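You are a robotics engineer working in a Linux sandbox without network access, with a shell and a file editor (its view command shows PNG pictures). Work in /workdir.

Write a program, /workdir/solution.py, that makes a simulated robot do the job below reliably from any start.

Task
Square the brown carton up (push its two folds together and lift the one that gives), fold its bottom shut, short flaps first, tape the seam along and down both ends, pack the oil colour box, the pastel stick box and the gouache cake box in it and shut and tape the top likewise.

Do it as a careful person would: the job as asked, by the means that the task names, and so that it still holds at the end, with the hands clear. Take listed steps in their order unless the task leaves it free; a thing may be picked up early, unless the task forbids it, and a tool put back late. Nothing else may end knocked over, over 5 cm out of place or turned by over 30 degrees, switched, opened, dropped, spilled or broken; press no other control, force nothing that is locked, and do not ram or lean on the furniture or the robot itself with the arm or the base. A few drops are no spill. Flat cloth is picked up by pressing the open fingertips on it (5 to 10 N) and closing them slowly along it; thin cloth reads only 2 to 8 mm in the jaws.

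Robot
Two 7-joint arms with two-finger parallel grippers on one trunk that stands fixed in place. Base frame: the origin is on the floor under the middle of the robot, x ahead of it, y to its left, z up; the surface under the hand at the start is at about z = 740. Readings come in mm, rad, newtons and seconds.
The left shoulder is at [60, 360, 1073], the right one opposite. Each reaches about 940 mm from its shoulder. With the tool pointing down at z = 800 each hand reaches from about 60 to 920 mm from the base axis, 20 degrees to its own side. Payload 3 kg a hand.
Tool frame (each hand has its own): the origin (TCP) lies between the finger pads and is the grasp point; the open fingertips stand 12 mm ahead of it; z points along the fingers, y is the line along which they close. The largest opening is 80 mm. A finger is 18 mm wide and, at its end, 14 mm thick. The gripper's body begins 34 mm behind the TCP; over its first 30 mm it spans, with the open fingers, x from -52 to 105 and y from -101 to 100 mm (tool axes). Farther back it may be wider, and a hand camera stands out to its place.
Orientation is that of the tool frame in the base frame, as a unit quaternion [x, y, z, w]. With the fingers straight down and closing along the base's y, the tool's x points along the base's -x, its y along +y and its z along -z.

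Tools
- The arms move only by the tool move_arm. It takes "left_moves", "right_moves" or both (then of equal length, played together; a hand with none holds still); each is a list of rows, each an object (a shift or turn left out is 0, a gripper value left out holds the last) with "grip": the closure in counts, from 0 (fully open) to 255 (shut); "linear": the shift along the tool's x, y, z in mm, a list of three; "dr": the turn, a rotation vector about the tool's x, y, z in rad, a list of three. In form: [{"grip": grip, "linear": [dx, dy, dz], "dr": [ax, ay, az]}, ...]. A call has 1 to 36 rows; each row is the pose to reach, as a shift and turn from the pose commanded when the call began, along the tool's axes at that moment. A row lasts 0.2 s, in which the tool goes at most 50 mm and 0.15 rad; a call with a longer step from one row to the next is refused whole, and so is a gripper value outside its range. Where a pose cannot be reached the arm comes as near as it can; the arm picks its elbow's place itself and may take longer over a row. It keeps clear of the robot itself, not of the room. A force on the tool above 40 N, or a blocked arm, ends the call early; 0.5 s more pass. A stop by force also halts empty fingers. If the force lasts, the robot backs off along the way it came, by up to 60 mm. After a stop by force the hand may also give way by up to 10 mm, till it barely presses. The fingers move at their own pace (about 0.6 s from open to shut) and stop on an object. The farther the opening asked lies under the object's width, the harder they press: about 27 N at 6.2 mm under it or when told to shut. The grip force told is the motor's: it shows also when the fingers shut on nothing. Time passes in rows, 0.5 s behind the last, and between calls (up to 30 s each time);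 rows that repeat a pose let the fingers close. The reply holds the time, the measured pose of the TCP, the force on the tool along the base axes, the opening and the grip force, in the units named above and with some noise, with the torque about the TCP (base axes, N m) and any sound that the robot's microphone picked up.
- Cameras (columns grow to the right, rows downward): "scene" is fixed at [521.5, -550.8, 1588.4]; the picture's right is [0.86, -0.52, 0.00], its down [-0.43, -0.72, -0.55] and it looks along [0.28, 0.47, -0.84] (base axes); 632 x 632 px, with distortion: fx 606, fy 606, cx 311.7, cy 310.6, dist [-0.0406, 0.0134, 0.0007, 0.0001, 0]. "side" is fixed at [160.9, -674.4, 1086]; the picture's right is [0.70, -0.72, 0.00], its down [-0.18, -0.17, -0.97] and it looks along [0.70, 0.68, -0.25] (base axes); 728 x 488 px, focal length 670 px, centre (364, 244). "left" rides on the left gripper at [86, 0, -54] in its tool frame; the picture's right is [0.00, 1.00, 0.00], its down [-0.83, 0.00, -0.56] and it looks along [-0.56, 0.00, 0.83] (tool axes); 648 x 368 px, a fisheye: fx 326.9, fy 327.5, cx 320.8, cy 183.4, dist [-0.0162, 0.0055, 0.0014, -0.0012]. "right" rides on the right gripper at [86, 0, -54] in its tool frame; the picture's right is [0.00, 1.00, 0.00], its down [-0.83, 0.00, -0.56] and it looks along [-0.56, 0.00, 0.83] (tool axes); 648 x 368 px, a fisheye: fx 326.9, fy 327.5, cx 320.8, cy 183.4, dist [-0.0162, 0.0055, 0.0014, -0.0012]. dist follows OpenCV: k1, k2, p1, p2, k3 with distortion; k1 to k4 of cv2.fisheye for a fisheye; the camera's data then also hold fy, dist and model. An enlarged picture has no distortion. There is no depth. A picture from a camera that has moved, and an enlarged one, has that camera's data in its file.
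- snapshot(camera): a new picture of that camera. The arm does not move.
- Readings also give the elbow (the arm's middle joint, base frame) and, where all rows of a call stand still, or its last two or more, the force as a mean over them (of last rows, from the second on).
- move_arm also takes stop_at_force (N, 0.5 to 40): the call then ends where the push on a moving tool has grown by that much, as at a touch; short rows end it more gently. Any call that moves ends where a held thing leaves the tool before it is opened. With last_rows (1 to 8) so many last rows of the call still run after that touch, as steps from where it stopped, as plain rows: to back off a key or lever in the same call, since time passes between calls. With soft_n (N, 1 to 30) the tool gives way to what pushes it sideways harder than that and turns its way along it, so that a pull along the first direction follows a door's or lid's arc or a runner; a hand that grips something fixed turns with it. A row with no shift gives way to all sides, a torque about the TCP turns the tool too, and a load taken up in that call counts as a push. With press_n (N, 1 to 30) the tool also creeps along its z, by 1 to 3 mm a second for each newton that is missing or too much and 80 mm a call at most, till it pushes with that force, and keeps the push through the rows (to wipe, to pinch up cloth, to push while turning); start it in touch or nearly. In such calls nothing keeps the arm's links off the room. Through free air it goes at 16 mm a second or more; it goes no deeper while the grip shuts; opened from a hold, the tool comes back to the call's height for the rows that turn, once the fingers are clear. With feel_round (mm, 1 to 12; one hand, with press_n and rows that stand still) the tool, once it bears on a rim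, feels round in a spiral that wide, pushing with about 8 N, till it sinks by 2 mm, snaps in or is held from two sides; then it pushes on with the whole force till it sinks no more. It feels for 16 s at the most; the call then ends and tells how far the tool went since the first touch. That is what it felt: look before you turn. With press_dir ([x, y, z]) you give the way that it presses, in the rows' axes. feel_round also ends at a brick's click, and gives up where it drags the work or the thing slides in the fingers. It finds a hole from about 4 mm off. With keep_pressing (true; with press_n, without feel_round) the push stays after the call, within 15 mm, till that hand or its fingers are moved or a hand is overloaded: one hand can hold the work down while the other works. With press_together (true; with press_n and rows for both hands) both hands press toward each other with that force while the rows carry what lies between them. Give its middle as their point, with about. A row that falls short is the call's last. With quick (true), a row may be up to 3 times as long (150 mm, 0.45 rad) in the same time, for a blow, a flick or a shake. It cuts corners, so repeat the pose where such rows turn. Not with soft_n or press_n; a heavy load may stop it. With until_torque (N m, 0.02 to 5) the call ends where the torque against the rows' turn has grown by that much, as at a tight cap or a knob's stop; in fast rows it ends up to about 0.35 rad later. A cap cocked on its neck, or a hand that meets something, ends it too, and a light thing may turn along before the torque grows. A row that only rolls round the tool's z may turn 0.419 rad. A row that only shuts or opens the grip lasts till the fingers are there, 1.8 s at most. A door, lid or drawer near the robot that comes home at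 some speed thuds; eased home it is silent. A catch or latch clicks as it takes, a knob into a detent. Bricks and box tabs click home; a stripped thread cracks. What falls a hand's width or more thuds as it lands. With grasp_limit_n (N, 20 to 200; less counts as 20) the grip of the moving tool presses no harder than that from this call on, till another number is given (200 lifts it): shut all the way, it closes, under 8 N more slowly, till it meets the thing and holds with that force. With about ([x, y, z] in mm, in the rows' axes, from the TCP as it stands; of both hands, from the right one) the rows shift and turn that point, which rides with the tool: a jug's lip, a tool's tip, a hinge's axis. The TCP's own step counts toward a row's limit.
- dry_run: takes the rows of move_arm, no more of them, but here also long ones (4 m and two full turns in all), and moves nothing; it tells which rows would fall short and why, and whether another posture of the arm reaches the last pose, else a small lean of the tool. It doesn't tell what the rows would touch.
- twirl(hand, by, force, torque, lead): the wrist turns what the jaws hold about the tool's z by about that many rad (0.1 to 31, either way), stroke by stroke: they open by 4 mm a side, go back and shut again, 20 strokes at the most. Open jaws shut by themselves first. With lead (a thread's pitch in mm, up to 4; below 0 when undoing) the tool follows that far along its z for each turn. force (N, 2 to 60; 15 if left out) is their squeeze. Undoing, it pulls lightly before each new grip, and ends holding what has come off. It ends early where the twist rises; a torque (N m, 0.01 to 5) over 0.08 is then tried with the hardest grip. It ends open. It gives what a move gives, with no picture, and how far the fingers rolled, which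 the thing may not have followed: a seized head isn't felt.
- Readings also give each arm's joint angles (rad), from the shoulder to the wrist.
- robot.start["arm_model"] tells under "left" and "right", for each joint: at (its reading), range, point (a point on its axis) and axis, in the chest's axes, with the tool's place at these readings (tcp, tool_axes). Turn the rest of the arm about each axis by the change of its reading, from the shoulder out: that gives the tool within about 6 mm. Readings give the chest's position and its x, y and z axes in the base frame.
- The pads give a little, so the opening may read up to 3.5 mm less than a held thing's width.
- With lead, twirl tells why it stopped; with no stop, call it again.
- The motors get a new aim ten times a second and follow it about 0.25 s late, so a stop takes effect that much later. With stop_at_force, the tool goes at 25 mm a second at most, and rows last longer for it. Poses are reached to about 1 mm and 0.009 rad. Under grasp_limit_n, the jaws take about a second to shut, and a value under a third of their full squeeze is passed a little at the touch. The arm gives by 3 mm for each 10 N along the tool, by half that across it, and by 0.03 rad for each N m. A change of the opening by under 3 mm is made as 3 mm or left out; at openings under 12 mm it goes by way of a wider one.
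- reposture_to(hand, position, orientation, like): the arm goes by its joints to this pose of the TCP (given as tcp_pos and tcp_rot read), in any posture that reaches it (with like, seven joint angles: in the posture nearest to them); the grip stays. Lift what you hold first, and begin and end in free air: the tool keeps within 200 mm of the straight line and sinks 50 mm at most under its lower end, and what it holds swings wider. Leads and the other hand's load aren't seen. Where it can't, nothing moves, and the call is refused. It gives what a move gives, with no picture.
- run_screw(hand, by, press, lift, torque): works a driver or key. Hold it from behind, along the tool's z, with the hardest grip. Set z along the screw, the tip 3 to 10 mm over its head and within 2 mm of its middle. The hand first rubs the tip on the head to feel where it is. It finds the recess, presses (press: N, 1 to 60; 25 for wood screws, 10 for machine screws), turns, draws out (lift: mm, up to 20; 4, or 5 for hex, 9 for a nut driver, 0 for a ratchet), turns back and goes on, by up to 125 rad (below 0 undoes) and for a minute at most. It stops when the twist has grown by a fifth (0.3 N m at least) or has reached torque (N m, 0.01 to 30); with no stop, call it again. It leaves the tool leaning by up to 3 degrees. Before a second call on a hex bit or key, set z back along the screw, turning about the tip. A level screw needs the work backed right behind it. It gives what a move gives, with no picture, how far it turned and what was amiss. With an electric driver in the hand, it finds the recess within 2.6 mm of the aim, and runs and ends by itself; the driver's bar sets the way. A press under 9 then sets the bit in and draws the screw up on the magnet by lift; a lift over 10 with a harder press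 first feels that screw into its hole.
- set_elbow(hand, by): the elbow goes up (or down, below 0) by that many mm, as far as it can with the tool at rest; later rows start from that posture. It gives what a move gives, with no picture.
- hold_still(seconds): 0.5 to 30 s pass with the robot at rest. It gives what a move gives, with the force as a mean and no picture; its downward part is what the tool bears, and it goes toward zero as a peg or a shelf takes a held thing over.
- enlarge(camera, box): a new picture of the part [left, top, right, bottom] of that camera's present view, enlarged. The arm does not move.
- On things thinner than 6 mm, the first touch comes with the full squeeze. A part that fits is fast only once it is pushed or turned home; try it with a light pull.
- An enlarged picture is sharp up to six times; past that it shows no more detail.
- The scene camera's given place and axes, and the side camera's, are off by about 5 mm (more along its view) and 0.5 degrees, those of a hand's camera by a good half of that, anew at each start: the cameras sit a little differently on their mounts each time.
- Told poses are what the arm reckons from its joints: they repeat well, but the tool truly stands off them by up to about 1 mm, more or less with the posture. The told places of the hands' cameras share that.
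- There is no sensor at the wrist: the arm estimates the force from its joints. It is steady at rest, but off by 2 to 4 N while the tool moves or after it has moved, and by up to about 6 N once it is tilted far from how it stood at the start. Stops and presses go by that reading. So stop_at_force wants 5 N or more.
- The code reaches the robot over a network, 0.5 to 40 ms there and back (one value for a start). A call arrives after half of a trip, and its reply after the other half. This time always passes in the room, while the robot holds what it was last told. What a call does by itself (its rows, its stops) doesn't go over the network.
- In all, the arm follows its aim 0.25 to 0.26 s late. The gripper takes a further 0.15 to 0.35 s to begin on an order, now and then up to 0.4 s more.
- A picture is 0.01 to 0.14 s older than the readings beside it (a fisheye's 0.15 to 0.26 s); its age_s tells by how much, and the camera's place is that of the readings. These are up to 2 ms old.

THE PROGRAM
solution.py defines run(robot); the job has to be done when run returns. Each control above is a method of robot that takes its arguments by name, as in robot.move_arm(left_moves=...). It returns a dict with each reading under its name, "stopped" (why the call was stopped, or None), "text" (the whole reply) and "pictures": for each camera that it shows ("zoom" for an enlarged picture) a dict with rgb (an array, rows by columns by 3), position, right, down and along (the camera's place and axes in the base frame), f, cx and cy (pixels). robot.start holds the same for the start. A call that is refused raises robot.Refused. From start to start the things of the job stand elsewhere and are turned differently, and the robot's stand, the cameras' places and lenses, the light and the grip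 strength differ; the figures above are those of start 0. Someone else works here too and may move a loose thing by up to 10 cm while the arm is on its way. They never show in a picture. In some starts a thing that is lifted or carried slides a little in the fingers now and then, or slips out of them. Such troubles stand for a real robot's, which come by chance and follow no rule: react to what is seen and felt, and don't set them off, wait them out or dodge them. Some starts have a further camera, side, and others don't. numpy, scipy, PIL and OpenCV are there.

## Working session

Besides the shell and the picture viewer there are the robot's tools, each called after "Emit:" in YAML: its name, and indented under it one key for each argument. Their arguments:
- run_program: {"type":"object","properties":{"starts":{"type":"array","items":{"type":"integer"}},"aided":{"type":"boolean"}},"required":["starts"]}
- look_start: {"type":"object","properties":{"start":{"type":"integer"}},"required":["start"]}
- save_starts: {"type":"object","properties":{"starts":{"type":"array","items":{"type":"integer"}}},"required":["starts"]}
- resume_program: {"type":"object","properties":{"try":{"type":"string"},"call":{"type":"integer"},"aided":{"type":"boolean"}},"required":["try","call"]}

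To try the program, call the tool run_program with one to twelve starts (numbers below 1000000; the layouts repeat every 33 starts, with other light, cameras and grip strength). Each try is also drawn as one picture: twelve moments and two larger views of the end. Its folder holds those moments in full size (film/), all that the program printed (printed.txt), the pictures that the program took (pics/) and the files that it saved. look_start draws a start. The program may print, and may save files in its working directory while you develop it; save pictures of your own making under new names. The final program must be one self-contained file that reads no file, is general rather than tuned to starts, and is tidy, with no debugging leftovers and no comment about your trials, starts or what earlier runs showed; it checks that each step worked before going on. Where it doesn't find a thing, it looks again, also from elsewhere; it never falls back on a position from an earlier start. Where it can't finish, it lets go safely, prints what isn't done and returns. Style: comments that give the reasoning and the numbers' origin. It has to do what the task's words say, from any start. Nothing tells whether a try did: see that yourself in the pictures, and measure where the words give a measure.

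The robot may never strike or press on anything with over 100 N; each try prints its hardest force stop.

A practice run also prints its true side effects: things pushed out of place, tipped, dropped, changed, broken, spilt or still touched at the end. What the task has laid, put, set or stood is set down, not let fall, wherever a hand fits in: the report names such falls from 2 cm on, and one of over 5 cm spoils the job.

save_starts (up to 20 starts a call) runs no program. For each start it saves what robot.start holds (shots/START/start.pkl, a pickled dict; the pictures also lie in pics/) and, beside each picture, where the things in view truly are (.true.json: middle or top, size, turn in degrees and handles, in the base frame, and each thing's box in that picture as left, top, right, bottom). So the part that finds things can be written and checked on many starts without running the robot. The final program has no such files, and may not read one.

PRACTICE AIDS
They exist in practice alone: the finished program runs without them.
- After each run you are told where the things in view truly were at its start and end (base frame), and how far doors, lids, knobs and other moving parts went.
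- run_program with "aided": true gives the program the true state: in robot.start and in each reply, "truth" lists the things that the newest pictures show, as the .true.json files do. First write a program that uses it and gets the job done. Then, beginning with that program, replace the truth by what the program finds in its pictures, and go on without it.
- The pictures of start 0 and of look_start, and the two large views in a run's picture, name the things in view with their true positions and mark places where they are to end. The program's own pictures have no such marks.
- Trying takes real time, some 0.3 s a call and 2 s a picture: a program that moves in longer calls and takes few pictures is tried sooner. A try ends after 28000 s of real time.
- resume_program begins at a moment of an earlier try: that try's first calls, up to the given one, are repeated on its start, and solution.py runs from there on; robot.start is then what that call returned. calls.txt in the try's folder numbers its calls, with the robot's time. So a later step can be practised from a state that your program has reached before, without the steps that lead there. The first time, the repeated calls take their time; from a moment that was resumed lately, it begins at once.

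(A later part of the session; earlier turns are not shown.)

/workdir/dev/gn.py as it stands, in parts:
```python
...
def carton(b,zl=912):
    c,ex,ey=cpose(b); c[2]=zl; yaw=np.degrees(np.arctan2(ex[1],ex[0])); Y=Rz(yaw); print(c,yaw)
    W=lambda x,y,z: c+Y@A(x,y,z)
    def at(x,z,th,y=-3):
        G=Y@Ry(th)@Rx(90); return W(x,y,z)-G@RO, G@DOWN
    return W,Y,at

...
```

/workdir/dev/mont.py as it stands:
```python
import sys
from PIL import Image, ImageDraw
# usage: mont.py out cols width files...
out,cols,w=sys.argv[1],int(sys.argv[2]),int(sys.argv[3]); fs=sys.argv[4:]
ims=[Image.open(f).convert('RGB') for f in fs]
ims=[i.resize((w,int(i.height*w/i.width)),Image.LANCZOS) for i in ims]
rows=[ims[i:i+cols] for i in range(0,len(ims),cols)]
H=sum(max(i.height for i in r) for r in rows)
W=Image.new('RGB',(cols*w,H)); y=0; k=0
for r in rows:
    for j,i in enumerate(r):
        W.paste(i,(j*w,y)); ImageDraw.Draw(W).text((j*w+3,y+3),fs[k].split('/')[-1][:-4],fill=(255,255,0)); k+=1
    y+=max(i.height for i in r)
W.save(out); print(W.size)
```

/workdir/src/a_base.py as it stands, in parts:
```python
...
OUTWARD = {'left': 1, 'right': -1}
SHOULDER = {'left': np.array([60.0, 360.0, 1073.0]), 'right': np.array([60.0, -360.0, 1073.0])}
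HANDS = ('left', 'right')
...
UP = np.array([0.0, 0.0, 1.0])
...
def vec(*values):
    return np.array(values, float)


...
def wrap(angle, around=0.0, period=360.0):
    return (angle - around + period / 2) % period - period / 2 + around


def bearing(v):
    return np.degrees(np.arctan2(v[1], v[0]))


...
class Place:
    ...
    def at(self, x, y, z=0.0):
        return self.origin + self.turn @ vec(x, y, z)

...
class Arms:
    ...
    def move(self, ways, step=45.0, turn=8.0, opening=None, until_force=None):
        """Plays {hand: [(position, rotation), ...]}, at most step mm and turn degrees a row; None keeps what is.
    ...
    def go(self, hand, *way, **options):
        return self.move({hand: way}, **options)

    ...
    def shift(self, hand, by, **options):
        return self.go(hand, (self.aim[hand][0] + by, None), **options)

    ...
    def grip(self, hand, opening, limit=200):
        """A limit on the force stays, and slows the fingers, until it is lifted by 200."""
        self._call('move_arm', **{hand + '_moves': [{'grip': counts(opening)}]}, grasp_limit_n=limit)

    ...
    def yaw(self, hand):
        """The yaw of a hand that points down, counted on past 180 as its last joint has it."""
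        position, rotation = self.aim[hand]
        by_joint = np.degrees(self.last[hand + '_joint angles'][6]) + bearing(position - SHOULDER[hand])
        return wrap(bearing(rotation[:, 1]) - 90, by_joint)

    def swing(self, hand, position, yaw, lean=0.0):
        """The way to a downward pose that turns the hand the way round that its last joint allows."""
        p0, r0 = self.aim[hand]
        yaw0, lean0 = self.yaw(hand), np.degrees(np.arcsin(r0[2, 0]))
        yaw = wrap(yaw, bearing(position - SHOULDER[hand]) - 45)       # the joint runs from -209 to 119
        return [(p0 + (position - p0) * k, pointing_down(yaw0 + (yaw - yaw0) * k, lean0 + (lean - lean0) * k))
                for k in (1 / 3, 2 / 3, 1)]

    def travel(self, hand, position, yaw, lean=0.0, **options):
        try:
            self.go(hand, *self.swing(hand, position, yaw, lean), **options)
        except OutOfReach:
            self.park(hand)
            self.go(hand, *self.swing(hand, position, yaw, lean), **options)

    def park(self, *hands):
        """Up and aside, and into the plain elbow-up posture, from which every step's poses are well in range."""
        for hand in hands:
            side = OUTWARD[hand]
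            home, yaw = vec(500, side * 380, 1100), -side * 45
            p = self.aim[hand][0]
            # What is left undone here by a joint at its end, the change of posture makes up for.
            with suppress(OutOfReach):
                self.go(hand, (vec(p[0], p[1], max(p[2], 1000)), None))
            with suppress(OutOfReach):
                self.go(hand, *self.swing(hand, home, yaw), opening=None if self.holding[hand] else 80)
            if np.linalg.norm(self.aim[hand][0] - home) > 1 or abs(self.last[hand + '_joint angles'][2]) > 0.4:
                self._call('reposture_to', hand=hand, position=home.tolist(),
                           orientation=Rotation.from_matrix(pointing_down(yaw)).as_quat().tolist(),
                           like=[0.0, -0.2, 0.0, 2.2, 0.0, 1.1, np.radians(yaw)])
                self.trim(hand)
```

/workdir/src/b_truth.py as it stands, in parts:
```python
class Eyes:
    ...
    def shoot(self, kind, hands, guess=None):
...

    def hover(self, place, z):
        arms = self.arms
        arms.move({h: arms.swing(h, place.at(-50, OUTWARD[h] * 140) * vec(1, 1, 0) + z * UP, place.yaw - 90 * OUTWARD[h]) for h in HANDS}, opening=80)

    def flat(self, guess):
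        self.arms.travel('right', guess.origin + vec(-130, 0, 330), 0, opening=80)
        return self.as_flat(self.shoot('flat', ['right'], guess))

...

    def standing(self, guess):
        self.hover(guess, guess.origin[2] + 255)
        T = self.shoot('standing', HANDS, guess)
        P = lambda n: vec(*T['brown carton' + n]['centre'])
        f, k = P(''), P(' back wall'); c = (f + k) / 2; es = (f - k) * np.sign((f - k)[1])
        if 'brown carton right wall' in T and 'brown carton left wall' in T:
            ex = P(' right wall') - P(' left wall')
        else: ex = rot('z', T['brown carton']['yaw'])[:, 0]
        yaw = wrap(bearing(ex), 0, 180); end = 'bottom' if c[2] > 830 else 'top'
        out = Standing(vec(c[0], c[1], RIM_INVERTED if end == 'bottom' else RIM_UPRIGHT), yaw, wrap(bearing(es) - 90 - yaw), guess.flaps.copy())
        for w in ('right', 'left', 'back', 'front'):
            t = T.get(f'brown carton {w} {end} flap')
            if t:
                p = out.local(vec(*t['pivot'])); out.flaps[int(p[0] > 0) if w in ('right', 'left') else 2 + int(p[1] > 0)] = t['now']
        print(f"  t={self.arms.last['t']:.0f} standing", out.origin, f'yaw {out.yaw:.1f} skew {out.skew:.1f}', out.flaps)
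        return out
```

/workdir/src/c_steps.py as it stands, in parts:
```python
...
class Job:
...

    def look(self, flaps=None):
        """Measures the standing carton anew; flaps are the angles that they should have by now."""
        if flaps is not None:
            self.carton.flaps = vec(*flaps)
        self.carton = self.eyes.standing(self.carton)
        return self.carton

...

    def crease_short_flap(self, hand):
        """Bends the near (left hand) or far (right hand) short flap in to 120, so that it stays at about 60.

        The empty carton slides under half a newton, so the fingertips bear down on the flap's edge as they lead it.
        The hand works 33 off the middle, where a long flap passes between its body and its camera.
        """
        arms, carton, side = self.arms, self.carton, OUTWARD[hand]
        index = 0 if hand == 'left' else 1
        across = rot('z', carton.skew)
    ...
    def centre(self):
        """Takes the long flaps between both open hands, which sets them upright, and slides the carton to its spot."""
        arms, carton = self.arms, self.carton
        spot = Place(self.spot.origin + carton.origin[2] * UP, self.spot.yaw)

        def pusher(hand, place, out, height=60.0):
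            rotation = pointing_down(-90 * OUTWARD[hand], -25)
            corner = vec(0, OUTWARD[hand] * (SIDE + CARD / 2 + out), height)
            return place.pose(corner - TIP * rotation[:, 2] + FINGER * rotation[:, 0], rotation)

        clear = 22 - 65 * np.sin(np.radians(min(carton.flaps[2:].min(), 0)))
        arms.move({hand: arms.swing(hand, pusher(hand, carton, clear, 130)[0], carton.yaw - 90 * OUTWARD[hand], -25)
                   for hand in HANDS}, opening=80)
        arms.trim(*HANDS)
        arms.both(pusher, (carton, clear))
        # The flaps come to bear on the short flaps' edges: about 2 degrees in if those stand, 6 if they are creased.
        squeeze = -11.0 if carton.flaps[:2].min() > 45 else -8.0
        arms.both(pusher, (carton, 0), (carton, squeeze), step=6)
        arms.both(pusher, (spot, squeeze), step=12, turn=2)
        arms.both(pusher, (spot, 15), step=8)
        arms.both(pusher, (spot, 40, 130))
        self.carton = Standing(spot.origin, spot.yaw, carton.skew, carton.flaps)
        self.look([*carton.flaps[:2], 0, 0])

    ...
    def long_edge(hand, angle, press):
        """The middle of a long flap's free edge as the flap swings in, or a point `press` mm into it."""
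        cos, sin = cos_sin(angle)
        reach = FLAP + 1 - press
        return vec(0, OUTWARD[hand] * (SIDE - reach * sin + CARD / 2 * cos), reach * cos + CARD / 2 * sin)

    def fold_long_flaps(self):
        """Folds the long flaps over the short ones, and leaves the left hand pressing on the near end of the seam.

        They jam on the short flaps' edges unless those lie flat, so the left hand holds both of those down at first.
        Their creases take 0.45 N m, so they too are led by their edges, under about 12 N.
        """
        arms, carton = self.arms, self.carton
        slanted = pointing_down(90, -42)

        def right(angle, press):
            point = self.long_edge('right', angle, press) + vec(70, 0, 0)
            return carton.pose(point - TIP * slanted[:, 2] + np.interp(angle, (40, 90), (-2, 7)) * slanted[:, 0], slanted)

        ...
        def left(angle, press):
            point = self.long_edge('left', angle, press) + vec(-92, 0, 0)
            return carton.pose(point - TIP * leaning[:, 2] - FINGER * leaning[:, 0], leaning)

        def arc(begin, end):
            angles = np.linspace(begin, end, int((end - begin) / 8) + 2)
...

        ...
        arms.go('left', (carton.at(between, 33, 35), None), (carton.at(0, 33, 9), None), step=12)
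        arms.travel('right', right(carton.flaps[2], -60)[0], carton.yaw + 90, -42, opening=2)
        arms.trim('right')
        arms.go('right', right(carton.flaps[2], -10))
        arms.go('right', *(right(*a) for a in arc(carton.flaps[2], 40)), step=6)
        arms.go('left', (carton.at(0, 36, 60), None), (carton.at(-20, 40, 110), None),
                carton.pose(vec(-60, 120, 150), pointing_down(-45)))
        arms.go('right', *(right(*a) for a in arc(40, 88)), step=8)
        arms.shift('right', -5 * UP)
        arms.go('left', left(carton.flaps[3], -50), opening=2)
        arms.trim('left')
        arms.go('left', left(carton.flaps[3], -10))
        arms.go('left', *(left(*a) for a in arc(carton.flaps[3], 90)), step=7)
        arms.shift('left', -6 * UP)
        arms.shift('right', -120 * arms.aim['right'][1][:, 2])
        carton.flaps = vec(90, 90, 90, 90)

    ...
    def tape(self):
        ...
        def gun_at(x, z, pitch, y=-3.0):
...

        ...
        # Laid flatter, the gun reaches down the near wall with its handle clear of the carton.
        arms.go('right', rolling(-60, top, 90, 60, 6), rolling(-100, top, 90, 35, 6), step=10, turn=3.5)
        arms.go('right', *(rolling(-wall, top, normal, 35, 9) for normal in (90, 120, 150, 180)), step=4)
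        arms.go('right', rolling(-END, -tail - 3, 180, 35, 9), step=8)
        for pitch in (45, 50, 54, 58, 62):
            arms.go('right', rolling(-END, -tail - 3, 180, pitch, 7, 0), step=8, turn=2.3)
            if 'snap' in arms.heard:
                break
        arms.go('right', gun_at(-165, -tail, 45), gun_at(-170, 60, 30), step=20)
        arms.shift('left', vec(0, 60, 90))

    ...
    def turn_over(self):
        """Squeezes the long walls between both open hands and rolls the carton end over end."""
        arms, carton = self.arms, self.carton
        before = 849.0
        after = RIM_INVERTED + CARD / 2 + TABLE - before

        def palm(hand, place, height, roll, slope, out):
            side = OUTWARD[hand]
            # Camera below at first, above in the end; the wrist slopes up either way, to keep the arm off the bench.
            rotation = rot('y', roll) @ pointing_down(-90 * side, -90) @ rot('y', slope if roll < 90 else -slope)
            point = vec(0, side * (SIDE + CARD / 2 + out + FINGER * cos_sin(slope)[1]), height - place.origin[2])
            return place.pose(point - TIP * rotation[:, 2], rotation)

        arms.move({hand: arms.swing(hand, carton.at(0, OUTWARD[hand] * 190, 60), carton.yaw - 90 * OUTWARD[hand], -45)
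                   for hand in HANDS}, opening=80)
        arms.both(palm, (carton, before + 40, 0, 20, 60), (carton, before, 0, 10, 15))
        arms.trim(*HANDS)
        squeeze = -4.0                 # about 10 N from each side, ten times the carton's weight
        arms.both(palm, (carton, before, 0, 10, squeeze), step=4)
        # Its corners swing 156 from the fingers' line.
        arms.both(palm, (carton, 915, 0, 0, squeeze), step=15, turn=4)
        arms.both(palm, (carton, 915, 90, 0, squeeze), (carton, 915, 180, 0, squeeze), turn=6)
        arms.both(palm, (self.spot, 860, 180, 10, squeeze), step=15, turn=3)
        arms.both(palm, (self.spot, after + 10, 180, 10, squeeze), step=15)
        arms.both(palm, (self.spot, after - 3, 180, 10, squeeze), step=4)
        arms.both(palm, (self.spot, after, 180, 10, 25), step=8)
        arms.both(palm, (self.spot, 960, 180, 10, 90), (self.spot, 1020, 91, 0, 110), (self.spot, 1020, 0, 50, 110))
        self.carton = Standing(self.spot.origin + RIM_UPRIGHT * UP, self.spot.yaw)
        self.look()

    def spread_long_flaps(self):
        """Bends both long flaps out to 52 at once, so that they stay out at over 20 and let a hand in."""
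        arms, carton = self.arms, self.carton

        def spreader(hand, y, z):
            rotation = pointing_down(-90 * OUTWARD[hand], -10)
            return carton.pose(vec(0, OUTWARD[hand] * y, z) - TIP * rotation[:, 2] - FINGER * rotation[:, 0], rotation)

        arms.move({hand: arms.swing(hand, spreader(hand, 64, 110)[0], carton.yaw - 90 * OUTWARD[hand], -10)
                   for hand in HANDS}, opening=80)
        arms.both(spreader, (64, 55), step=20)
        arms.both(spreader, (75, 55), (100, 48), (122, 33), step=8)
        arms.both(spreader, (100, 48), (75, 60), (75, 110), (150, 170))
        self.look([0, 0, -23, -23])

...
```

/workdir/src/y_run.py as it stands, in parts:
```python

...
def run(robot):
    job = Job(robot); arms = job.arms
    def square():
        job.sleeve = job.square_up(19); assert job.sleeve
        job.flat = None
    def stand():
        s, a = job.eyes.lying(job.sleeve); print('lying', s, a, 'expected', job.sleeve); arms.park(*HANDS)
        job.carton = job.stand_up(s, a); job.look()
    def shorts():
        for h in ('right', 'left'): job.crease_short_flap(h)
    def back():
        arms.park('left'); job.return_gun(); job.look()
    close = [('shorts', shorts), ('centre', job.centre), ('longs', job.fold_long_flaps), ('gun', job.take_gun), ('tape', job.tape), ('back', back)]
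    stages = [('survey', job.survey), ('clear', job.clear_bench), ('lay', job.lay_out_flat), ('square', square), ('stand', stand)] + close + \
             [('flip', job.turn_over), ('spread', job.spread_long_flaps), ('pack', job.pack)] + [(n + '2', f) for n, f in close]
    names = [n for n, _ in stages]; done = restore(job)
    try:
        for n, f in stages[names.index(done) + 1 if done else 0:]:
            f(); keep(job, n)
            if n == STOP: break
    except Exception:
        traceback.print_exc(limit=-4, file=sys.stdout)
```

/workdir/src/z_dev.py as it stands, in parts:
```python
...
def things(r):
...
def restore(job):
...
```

View /workdir/tmp/a.png

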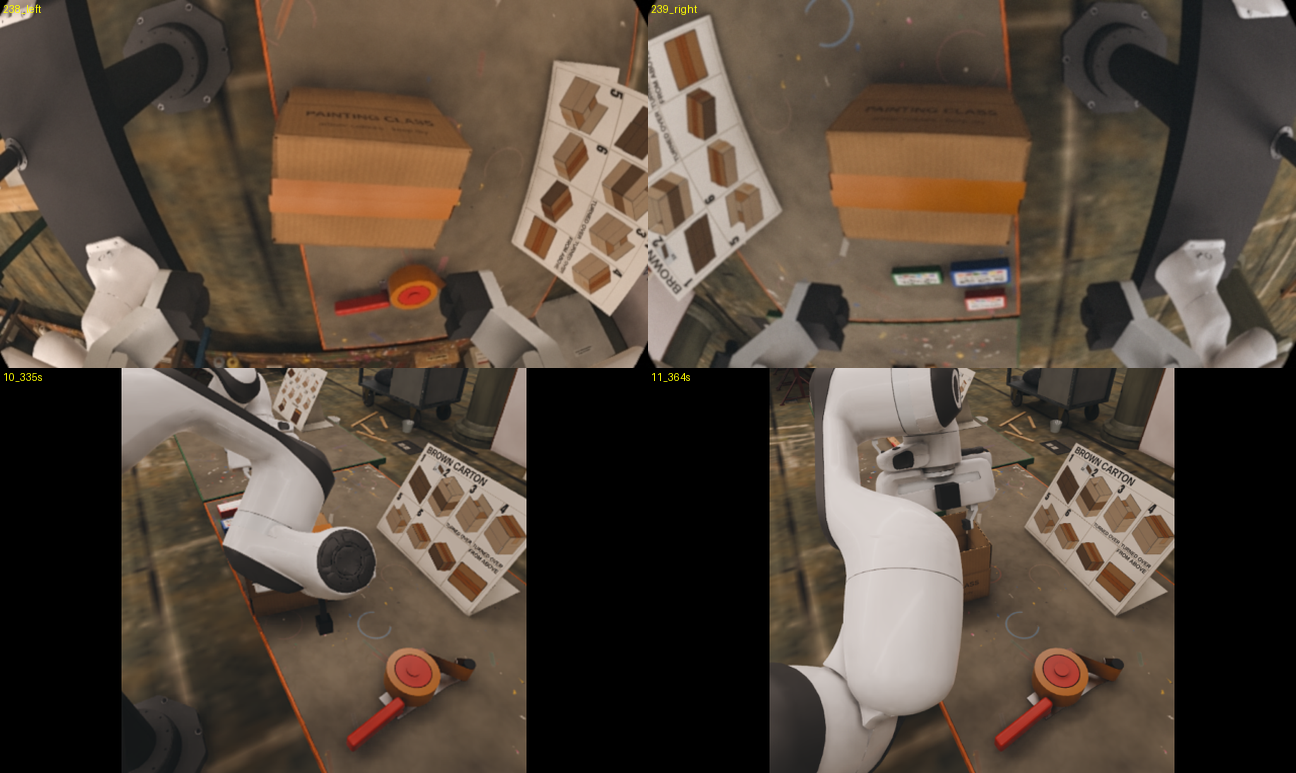

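```bash
cd /workdir && python3 - <<'E'
p='src/a_base.py'; s=open(p).read()
s=s.replace("by_joint = np.degrees(self.last[hand + '_joint angles'][6]) + bearing","by_joint = OUTWARD[hand] * np.degrees(self.last[hand + '_joint angles'][6]) + bearing")
s=s.replace("yaw = wrap(yaw, bearing(position - SHOULDER[hand]) - 45)       # the joint runs from -209 to 119","yaw = wrap(yaw, bearing(position - SHOULDER[hand]) - 45 * OUTWARD[hand])     # the joint runs from -209 to 119")
s=s.replace("1.1, np.radians(yaw)])","1.1, -np.pi / 4])")
s=s.replace('''    def travel(self, hand, position, yaw, lean=0.0, **options):
        try:
            self.go(hand, *self.swing(hand, position, yaw, lean), **options)
        except OutOfReach:
            self.park(hand)
            self.go(hand, *self.swing(hand, position, yaw, lean), **options)
''','''    def travel(self, hand, position, yaw, lean=0.0, **options):
        self.travel_together({hand: (position, yaw, lean)}, **options)

    def travel_together(self, goals, **options):
        """Through free air to {hand: (position, yaw, lean)}; an arm that has wound itself up starts afresh."""
        try:
            self.move({hand: self.swing(hand, *goal) for hand, goal in goals.items()}, **options)
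        except OutOfReach:
            self.park(*goals)
            self.move({hand: self.swing(hand, *goal) for hand, goal in goals.items()}, **options)
''')
open(p,'w').write(s)
p='src/c_steps.py'; s=open(p).read()
s=s.replace("arms.move({hand: arms.swing(hand, pusher(hand, carton, clear, 130)[0], carton.yaw - 90 * OUTWARD[hand], -25)\n                   for hand in HANDS}, opening=80)","arms.travel_together({hand: (pusher(hand, carton, clear, 130)[0], carton.yaw - 90 * OUTWARD[hand], -25)\n                              for hand in HANDS}, opening=80)")
s=s.replace("arms.move({hand: arms.swing(hand, carton.at(0, OUTWARD[hand] * 190, 60), carton.yaw - 90 * OUTWARD[hand], -45)\n                   for hand in HANDS}, opening=80)","arms.travel_together({hand: (carton.at(0, OUTWARD[hand] * 190, 60), carton.yaw - 90 * OUTWARD[hand], -45)\n                              for hand in HANDS}, opening=80)")
s=s.replace("arms.move({hand: arms.swing(hand, spreader(hand, 64, 110)[0], carton.yaw - 90 * OUTWARD[hand], -10)\n                   for hand in HANDS}, opening=80)","arms.travel_together({hand: (spreader(hand, 64, 110)[0], carton.yaw - 90 * OUTWARD[hand], -10)\n                              for hand in HANDS}, opening=80)")
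s=s.replace("self.long_edge('left', angle, press) + vec(-92, 0, 0)","self.long_edge('left', angle, press) + vec(-92, -3, 0)")
s=s.replace('''        arms.shift('right', -5 * UP)
        arms.go('left', left(carton.flaps[3], -50), opening=2)''','''        arms.go('left', left(carton.flaps[3], -50), opening=2)''')
s=s.replace('''        arms.go('left', *(left(*a) for a in arc(carton.flaps[3], 90)), step=7)
        arms.shift('left', -6 * UP)
        arms.shift('right', -120 * arms.aim['right'][1][:, 2])
        carton.flaps = vec(90, 90, 90, 90)''','''        arms.go('left', *(left(*a) for a in arc(carton.flaps[3], 72)), step=7)
        # By now the left fingertips reach over the seam. The right ones, which are in the flap's way, can leave.
        arms.go('right', *(right(a, 0) for a in (78, 68)), step=8)
        arms.shift('right', -120 * arms.aim['right'][1][:, 2])
        arms.go('left', *(left(*a) for a in arc(72, 90)), step=7)
        arms.shift('left', -6 * UP)
        self.look([90, 90, 90, 90], ['right'])''')
s=s.replace('''    def look(self, flaps=None):''','''    def look(self, flaps=None, hands=HANDS):''').replace("self.eyes.standing(self.carton)","self.eyes.standing(self.carton, hands)")
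s=s.replace("gun_at(-165, -tail, 45), gun_at(-170, 60, 30), step=20","gun_at(-155, -tail, 45), gun_at(-155, 50, 55), step=20")
open(p,'w').write(s)
p='src/b_truth.py'; s=open(p).read()
i=s.index("    def hover("); j=s.index("    def flat(")
s=s[:i]+'''    def hover(self, place, z, hands=HANDS):
        self.arms.travel_together({h: (place.at(-50, OUTWARD[h] * 140) * vec(1, 1, 0) + z * UP, place.yaw - 90 * OUTWARD[h], 0) for h in hands}, opening=80)

'''+s[j:]
s=s.replace('''    def standing(self, guess):
        self.hover(guess, guess.origin[2] + 255)
        T = self.shoot('standing', HANDS, guess)''','''    def standing(self, guess, hands=HANDS):
        self.hover(guess, guess.origin[2] + 255, hands)
        T = self.shoot('standing', hands, guess)''')
s=s.replace('''        f, k = P(''), P(' back wall'); c''','''        if 'brown carton back wall' not in T or 'brown carton' not in T: T.update(things(self.robot.snapshot(camera='scene')))
        f, k = P(''), P(' back wall'); c''')
open(p,'w').write(s)
E
dev/callat 051 centre; dev/m
```

```text
runs/051_start23 t=240.5
152 238.8 s move_arm
153 240.5 s move_arm
154 240.5 s snapshot
155 240.5 s snapshot
156 241.6 s move_arm
```

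```bash
cd /workdir && python3 - <<'E'
p='src/y_run.py'; s=open(p).read()
s=s.replace("done = restore(job)\n","done = restore(job)\n    if done in ('centre', 'shorts', 'stand', 'square'): arms.grip('left', 80)\n")
open(p,'w').write(s)
E
dev/m
```

```text
(no output)
```

Emit:
resume_program:
  try: "051_start23"
  call: 155
  aided: true

```text
start 23: the program ran to its end; ended at 290 s after 26 calls; force stops 1, the hardest at 40 N; side effects: cp carton back bottom is still touched; cp carton front bottom is still touched; picture: runs/052_start23/film.png
truly, at the start (base frame, mm): brown carton middle [675.0, -85.0, 742.0], turned -90.0 degrees; oil colour box middle [626.0, 223.0, 755.0], turned 42.0 degrees; brown carton inside top [633.0, -85.0, 818.0], turned -90.0 degrees; pastel stick box middle [867.0, 157.0, 753.0], turned 64.0 degrees; gouache cake box middle [730.0, 188.0, 751.0], turned -84.0 degrees; brown carton back bottom flap middle [589.0, -235.0, 751.0], turned to 0.0 degrees (shut 90.0, open 0.0); brown carton front bottom flap middle [589.0, -85.0, 742.0], turned to 0.0 degrees (shut 90.0, open 0.0); brown carton back wall middle [675.0, -235.0, 751.0], turned to 178.0 degrees (shut 90.0, open 0.0); brown carton right bottom flap middle [593.0, -270.0, 744.0], turned to -0.0 degrees (shut 90.0, open 0.0); brown carton left bottom flap middle [593.0, -50.0, 748.0], turned to 0.0 degrees (shut 90.0, open 0.0); brown carton right wall middle [675.0, -270.0, 744.0], turned to 2.0 degrees (shut 90.0, open 0.0); brown carton left wall middle [675.0, -50.0, 748.0], turned to 2.0 degrees (shut 90.0, open 0.0); brown carton back top flap middle [761.0, -235.0, 751.0], turned to 0.0 degrees (shut 90.0, open 0.0); brown carton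 front top flap middle [761.0, -85.0, 742.0], turned to 0.0 degrees (shut 90.0, open 0.0); brown carton right top flap middle [757.0, -270.0, 744.0], turned to -0.0 degrees (shut 90.0, open 0.0); brown carton left top flap middle [757.0, -50.0, 748.0], turned to 0.0 degrees (shut 90.0, open 0.0)
truly, at the end (base frame, mm): brown carton middle [637.0, -1.0, 864.0], turned 174.0 degrees; oil colour box middle [584.0, 254.0, 755.0], turned 0.0 degrees; brown carton inside top [628.0, -77.0, 906.0], turned 174.0 degrees; pastel stick box middle [582.0, 359.0, 753.0], turned 0.0 degrees; gouache cake box middle [726.0, 255.0, 751.0], turned 0.0 degrees; brown carton right bottom flap middle [552.0, -70.0, 908.0], turned to 89.6 degrees (shut 90.0, open 0.0); brown carton right wall middle [514.0, -64.0, 864.0], turned to 87.4 degrees (shut 90.0, open 0.0); brown carton back bottom flap middle [617.0, -115.0, 913.0], turned to 88.0 degrees (shut 90.0, open 0.0); brown carton front bottom flap middle [633.0, -39.0, 913.0], turned to 88.3 degrees (shut 90.0, open 0.0); brown carton back wall middle [613.0, -152.0, 864.0], turned to 92.6 degrees (shut 90.0, open 0.0); brown carton right top flap middle [514.0, -64.0, 782.0], turned to -0.1 degrees (shut 90.0, open 0.0); brown carton left bottom flap middle [698.0, -83.0, 908.0], turned to 89.7 degrees (shut 90.0, open 0.0); brown carton back top flap middle [613.0, -151.0, 778.0], turned to 2.1 degrees (shut 90.0, open 0.0); brown carton front top flap middle [637.0, -1.0, 778.0], turned to 0.7 degrees (shut 90.0, open 0.0); brown carton left wall middle [736.0, -89.0, 864.0], turned to 87.4 degrees (shut 90.0, open 0.0); brown carton left top flap middle [736.0, -89.0, 782.0], turned to 0.1 degrees (shut 90.0, open 0.0)
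truly, parts that move: brown carton back bottom flap turns from 90 (shut) to 0 (open) degrees: 0 at the start, -1.9 to 90.3 on the way, 88 at the end; brown carton front bottom flap turns from 90 (shut) to 0 (open) degrees: 0 at the start, -4.6 to 90.3 on the way, 88.3 at the end; brown carton back wall turns from 90 (shut) to 0 (open) degrees: 178 at the start, 90.1 to 178 on the way, 92.6 at the end; brown carton right bottom flap turns from 90 (shut) to 0 (open) degrees: -0 at the start, -0 to 115.7 on the way, 89.6 at the end; brown carton left bottom flap turns from 90 (shut) to 0 (open) degrees: 0 at the start, 0 to 115.8 on the way, 89.7 at the end; brown carton right wall turns from 90 (shut) to 0 (open) degrees: 2 at the start, 2 to 89.9 on the way, 87.4 at the end; brown carton left wall turns from 90 (shut) to 0 (open) degrees: 2 at the start, 2 to 89.9 on the way, 87.4 at the end; brown carton back top flap turns from 90 (shut) to 0 (open) degrees: 0 at the start, -0.1 to 4.4 on the way, 2.1 at the end
restored centre mismatch 0.6
  t=275 standing [624. -76. 912.] yaw -5.9 skew -2.3 [90.  90.  90.1 90.3]
== longs at t=275.0
== gun at t=284.7
Traceback (most recent call last):
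  File "solution.py", line 1014, in run
    f(); keep(job, n)
    ~^^
  File "solution.py", line 830, in tape
    arms.go('right', gun_at(160, 60, 30, -250), gun_at(150, 40, 85, -100), gun_at(145, 20, 85), step=35, turn=7)
    ~~~~~~~^^^^^^^^^^^^^^^^^^^^^^^^^^^^^^^^^^^^^^^^^^^^^^^^^^^^^^^^^^^^^^^^^^^^^^^^^^^^^^^^^^^^^^^^^^^^^^^^^^^^^
  File "solution.py", line 208, in go
    return self.move({hand: way}, **options)
           ~~~~~~~~~^^^^^^^^^^^^^^^^^^^^^^^^
  File "solution.py", line 204, in move
    raise Trouble(stopped) if stopped else OutOfReach('a pose was out of reach')
<run_path>.Trouble: stopped in row 25 (left hand): the force on the tool passed its limit at 40 N (the readings are from after the stop); the commanded pose is now the measured one
```

```bash
cd /workdir; dev/lg 052 "fold|spread|pack|pick|release|stopped|reach" 120 200 | sed 's/ t90//; s/crease_short_flap/csf/; s/fold_long_flaps/flf/'
```

```text
244.8 flf:754 L[628.5 -37.4 1031.8]F[1.3 -0.9 2.6]o80m73 C[636 5 864] y174.0 phi87 b 58 57 1 0 t -0 0 2 1
245.9 flf:756 L[628.4 -37.8 974.1]F[1.3 0.5 2.]o80m69 C[636 5 864] y174.0 phi87 b 58 57 1 0 t -0 0 2 1
247.6 flf:757 L[628.2 -37.7 922.1]F[0.2 0.9 5.9]o80m66 C[636 4 864] y174.0 phi87 b 90 90 -0 -0 t -0 0 2 1
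249.3 flf:758 R[685.2 -162.1 1059.1]F[0.4 -0.7 2.1]o3m69 C[636 4 864] y174.0 phi87 b 90 90 -0 -0 t -0 0 2 1
250.2 flf:760 R[684.5 -162.9 1007.8]F[1.7 -0.2 3.4]o3m67 C[636 4 864] y174.0 phi87 b 90 90 -0 -0 t -0 0 1 1
253.3 flf:761 R[690. -116.3 982.8]F[0.5 -2.3 8.3]o3m69 C[636 5 864] y174.0 phi87 b 90 90 38 -0 t -0 0 1 2
256.6 flf:762 L[578.6 54.5 1062.5]F[1.6 -0.2 1.5]o80m69 C[636 5 864] y174.0 phi87 b 88 83 38 -0 t -0 0 1 2
260.1 flf:764 R[692.7 -91.7 927.5]F[-2. 0.5 16.4]o3m71 C[636 3 864] y174.0 phi87 b 90 90 90 -0 t -0 0 2 0
262.7 flf:765 L[543.9 13.6 1053.6]F[0.8 0.6 1.8]o1m47 C[636 3 864] y174.0 phi87 b 90 90 90 -0 t -0 0 2 0
263.4 flf:767 L[542.1 14. 1013.]F[1.8 -0.4 2.4]o1m45 C[636 3 864] y174.0 phi87 b 90 90 90 -0 t -0 0 2 0
268.1 flf:768 L[535.2 -58.9 954.7]F[1.2 1.9 6.2]o1m42 C[636 2 864] y174.0 phi87 b 90 90 90 69 t -0 0 3 -0
269.4 flf:770 R[691.8 -96.3 948.5]F[0.5 -2.1 2.4]o3m71 C[636 2 864] y174.0 phi87 b 89 89 72 70 t -0 0 3 -0
270.6 flf:771 R[683.1 -176. 1036.9]F[1.9 0.2 2.2]o3m67 C[635 2 864] y174.0 phi87 b 89 89 70 70 t -0 0 3 -0
272.4 flf:772 L[535.2 -63.4 932.7]F[0. 2.5 7.8]o1m39 C[635 1 864] y174.0 phi87 b 90 90 86 87 t -0 0 4 -0
273.2 flf:773 L[535.2 -63.6 928.1]F[0.8 2.6 10.7]o0m38 C[635 0 864] y174.0 phi87 b 90 90 90 90 t -0 0 4 -1
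290.1 tape:830 R[780.9 -183.5 1147.8]F[1.7 1.5 3.8]o0m63 C[637 -1 864] y174.0 phi87 b 90 90 88 88 t -0 0 2 1 heard: thud stopped in row 25 (left hand): the force on the tool passed its limit at 40
```

```bash
cd /workdir && dev/lg 052 . 8 500; cd runs/052*/; ls film; python3 ../../dev/mont.py ../../tmp/a.png 2 648 $(ls pics/*.png | tail -2) film/10_* film/11_*
```

```text
273.2 fold_long_flaps:773 L[535.2 -63.6 928.1]F[0.8 2.6 10.7]o0m38 C[635 0 864] y174.0 t90 phi87 b 90 90 90 90 t -0 0 4 -1
275.0 hover:314 R[559.6 -205.5 1166.]F[0. 1.2 0.]o79m63 C[635 0 864] y174.0 t90 phi87 b 90 90 90 90 t -0 0 4 -1
278.1 take_gun:781 R[653.9 -492.9 956.2]F[-0.9 0.9 2.5]o60m63 C[635 0 864] y174.0 t90 phi87 b 90 90 90 90 t -0 nan 4 -1
279.8 take_gun:786 R[654.4 -491.6 812.1]F[-1.2 1.9 2.8]o60m62 C[635 0 864] y174.0 t90 phi87 b 90 90 90 90 t -0 nan 4 -1
282.1 take_gun:788 R[653.4 -492.5 768.5]F[-0.8 1.1 3.3]o60m63 C[635 0 864] y174.0 t90 phi87 b 90 90 90 90 t -0 nan 4 -1
283.1 take_gun:789 R[653. -492.3 768.5]F[-0.6 1.3 3.3]o22m63 C[635 0 864] y174.0 t90 phi87 b 90 90 90 90 t -0 nan 4 -1
284.7 take_gun:793 R[652.9 -491.7 877.9]F[1.2 1.4 -2.3]o22m62 C[635 0 864] y174.0 t90 phi87 b 90 90 90 90 t -0 nan 4 -1
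290.1 tape:830 R[780.9 -183.5 1147.8]F[1.7 1.5 3.8]o0m63 C[637 -1 864] y174.0 t90 phi87 b 90 90 88 88 t -0 0 2 1 heard: thud stopped in row 25 (left hand): the force on the tool passed its limit at 40 N (the readings are from after the stop); the commanded pose is 
00_139s.png
01_147s.png
02_157s.png
03_181s.png
04_191s.png
05_202s.png
06_214s.png
07_226s.png
08_239s.png
09_268s.png
10_283s.png
11_290s.png
(1296, 773)
```

View /workdir/tmp/a.png

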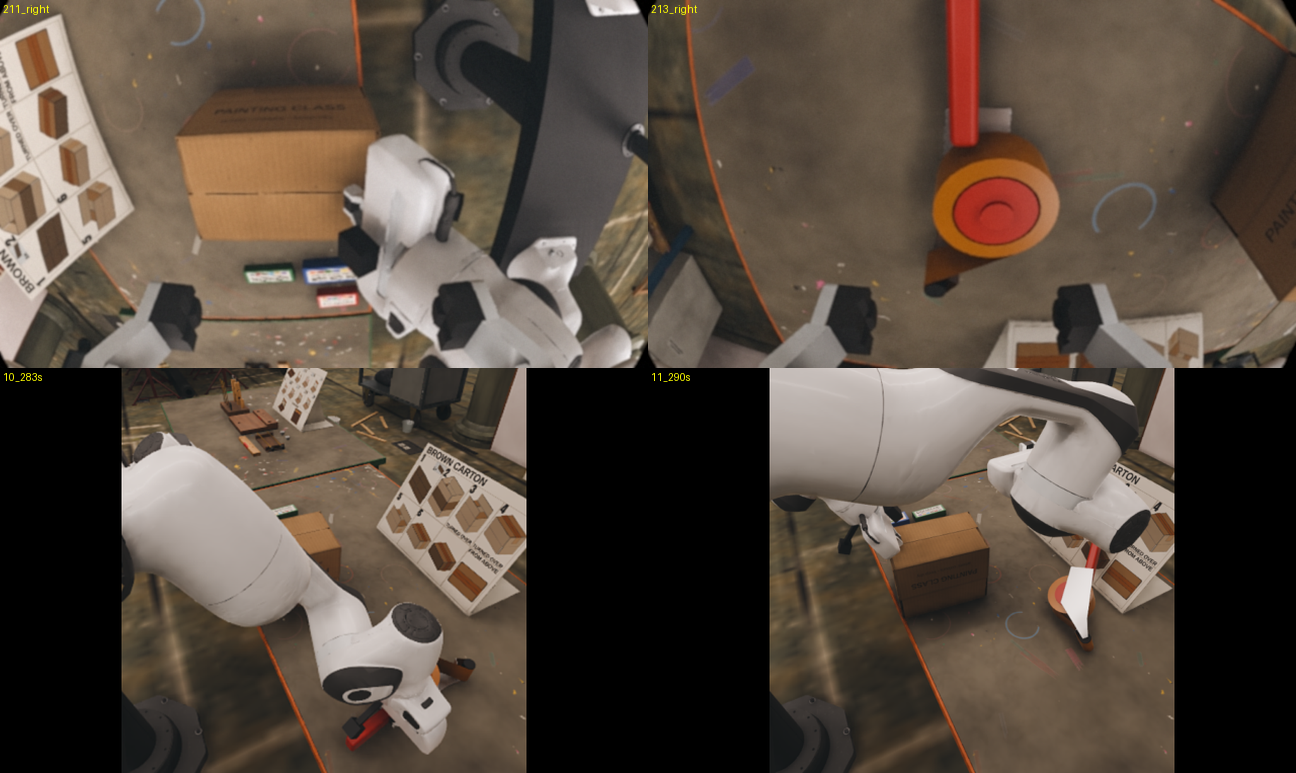

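```bash
cd /workdir; wc -l src/*.py
```

```text
  268 src/a_base.py
   73 src/b_truth.py
  601 src/c_steps.py
   25 src/y_run.py
   50 src/z_dev.py
 1017 total
```

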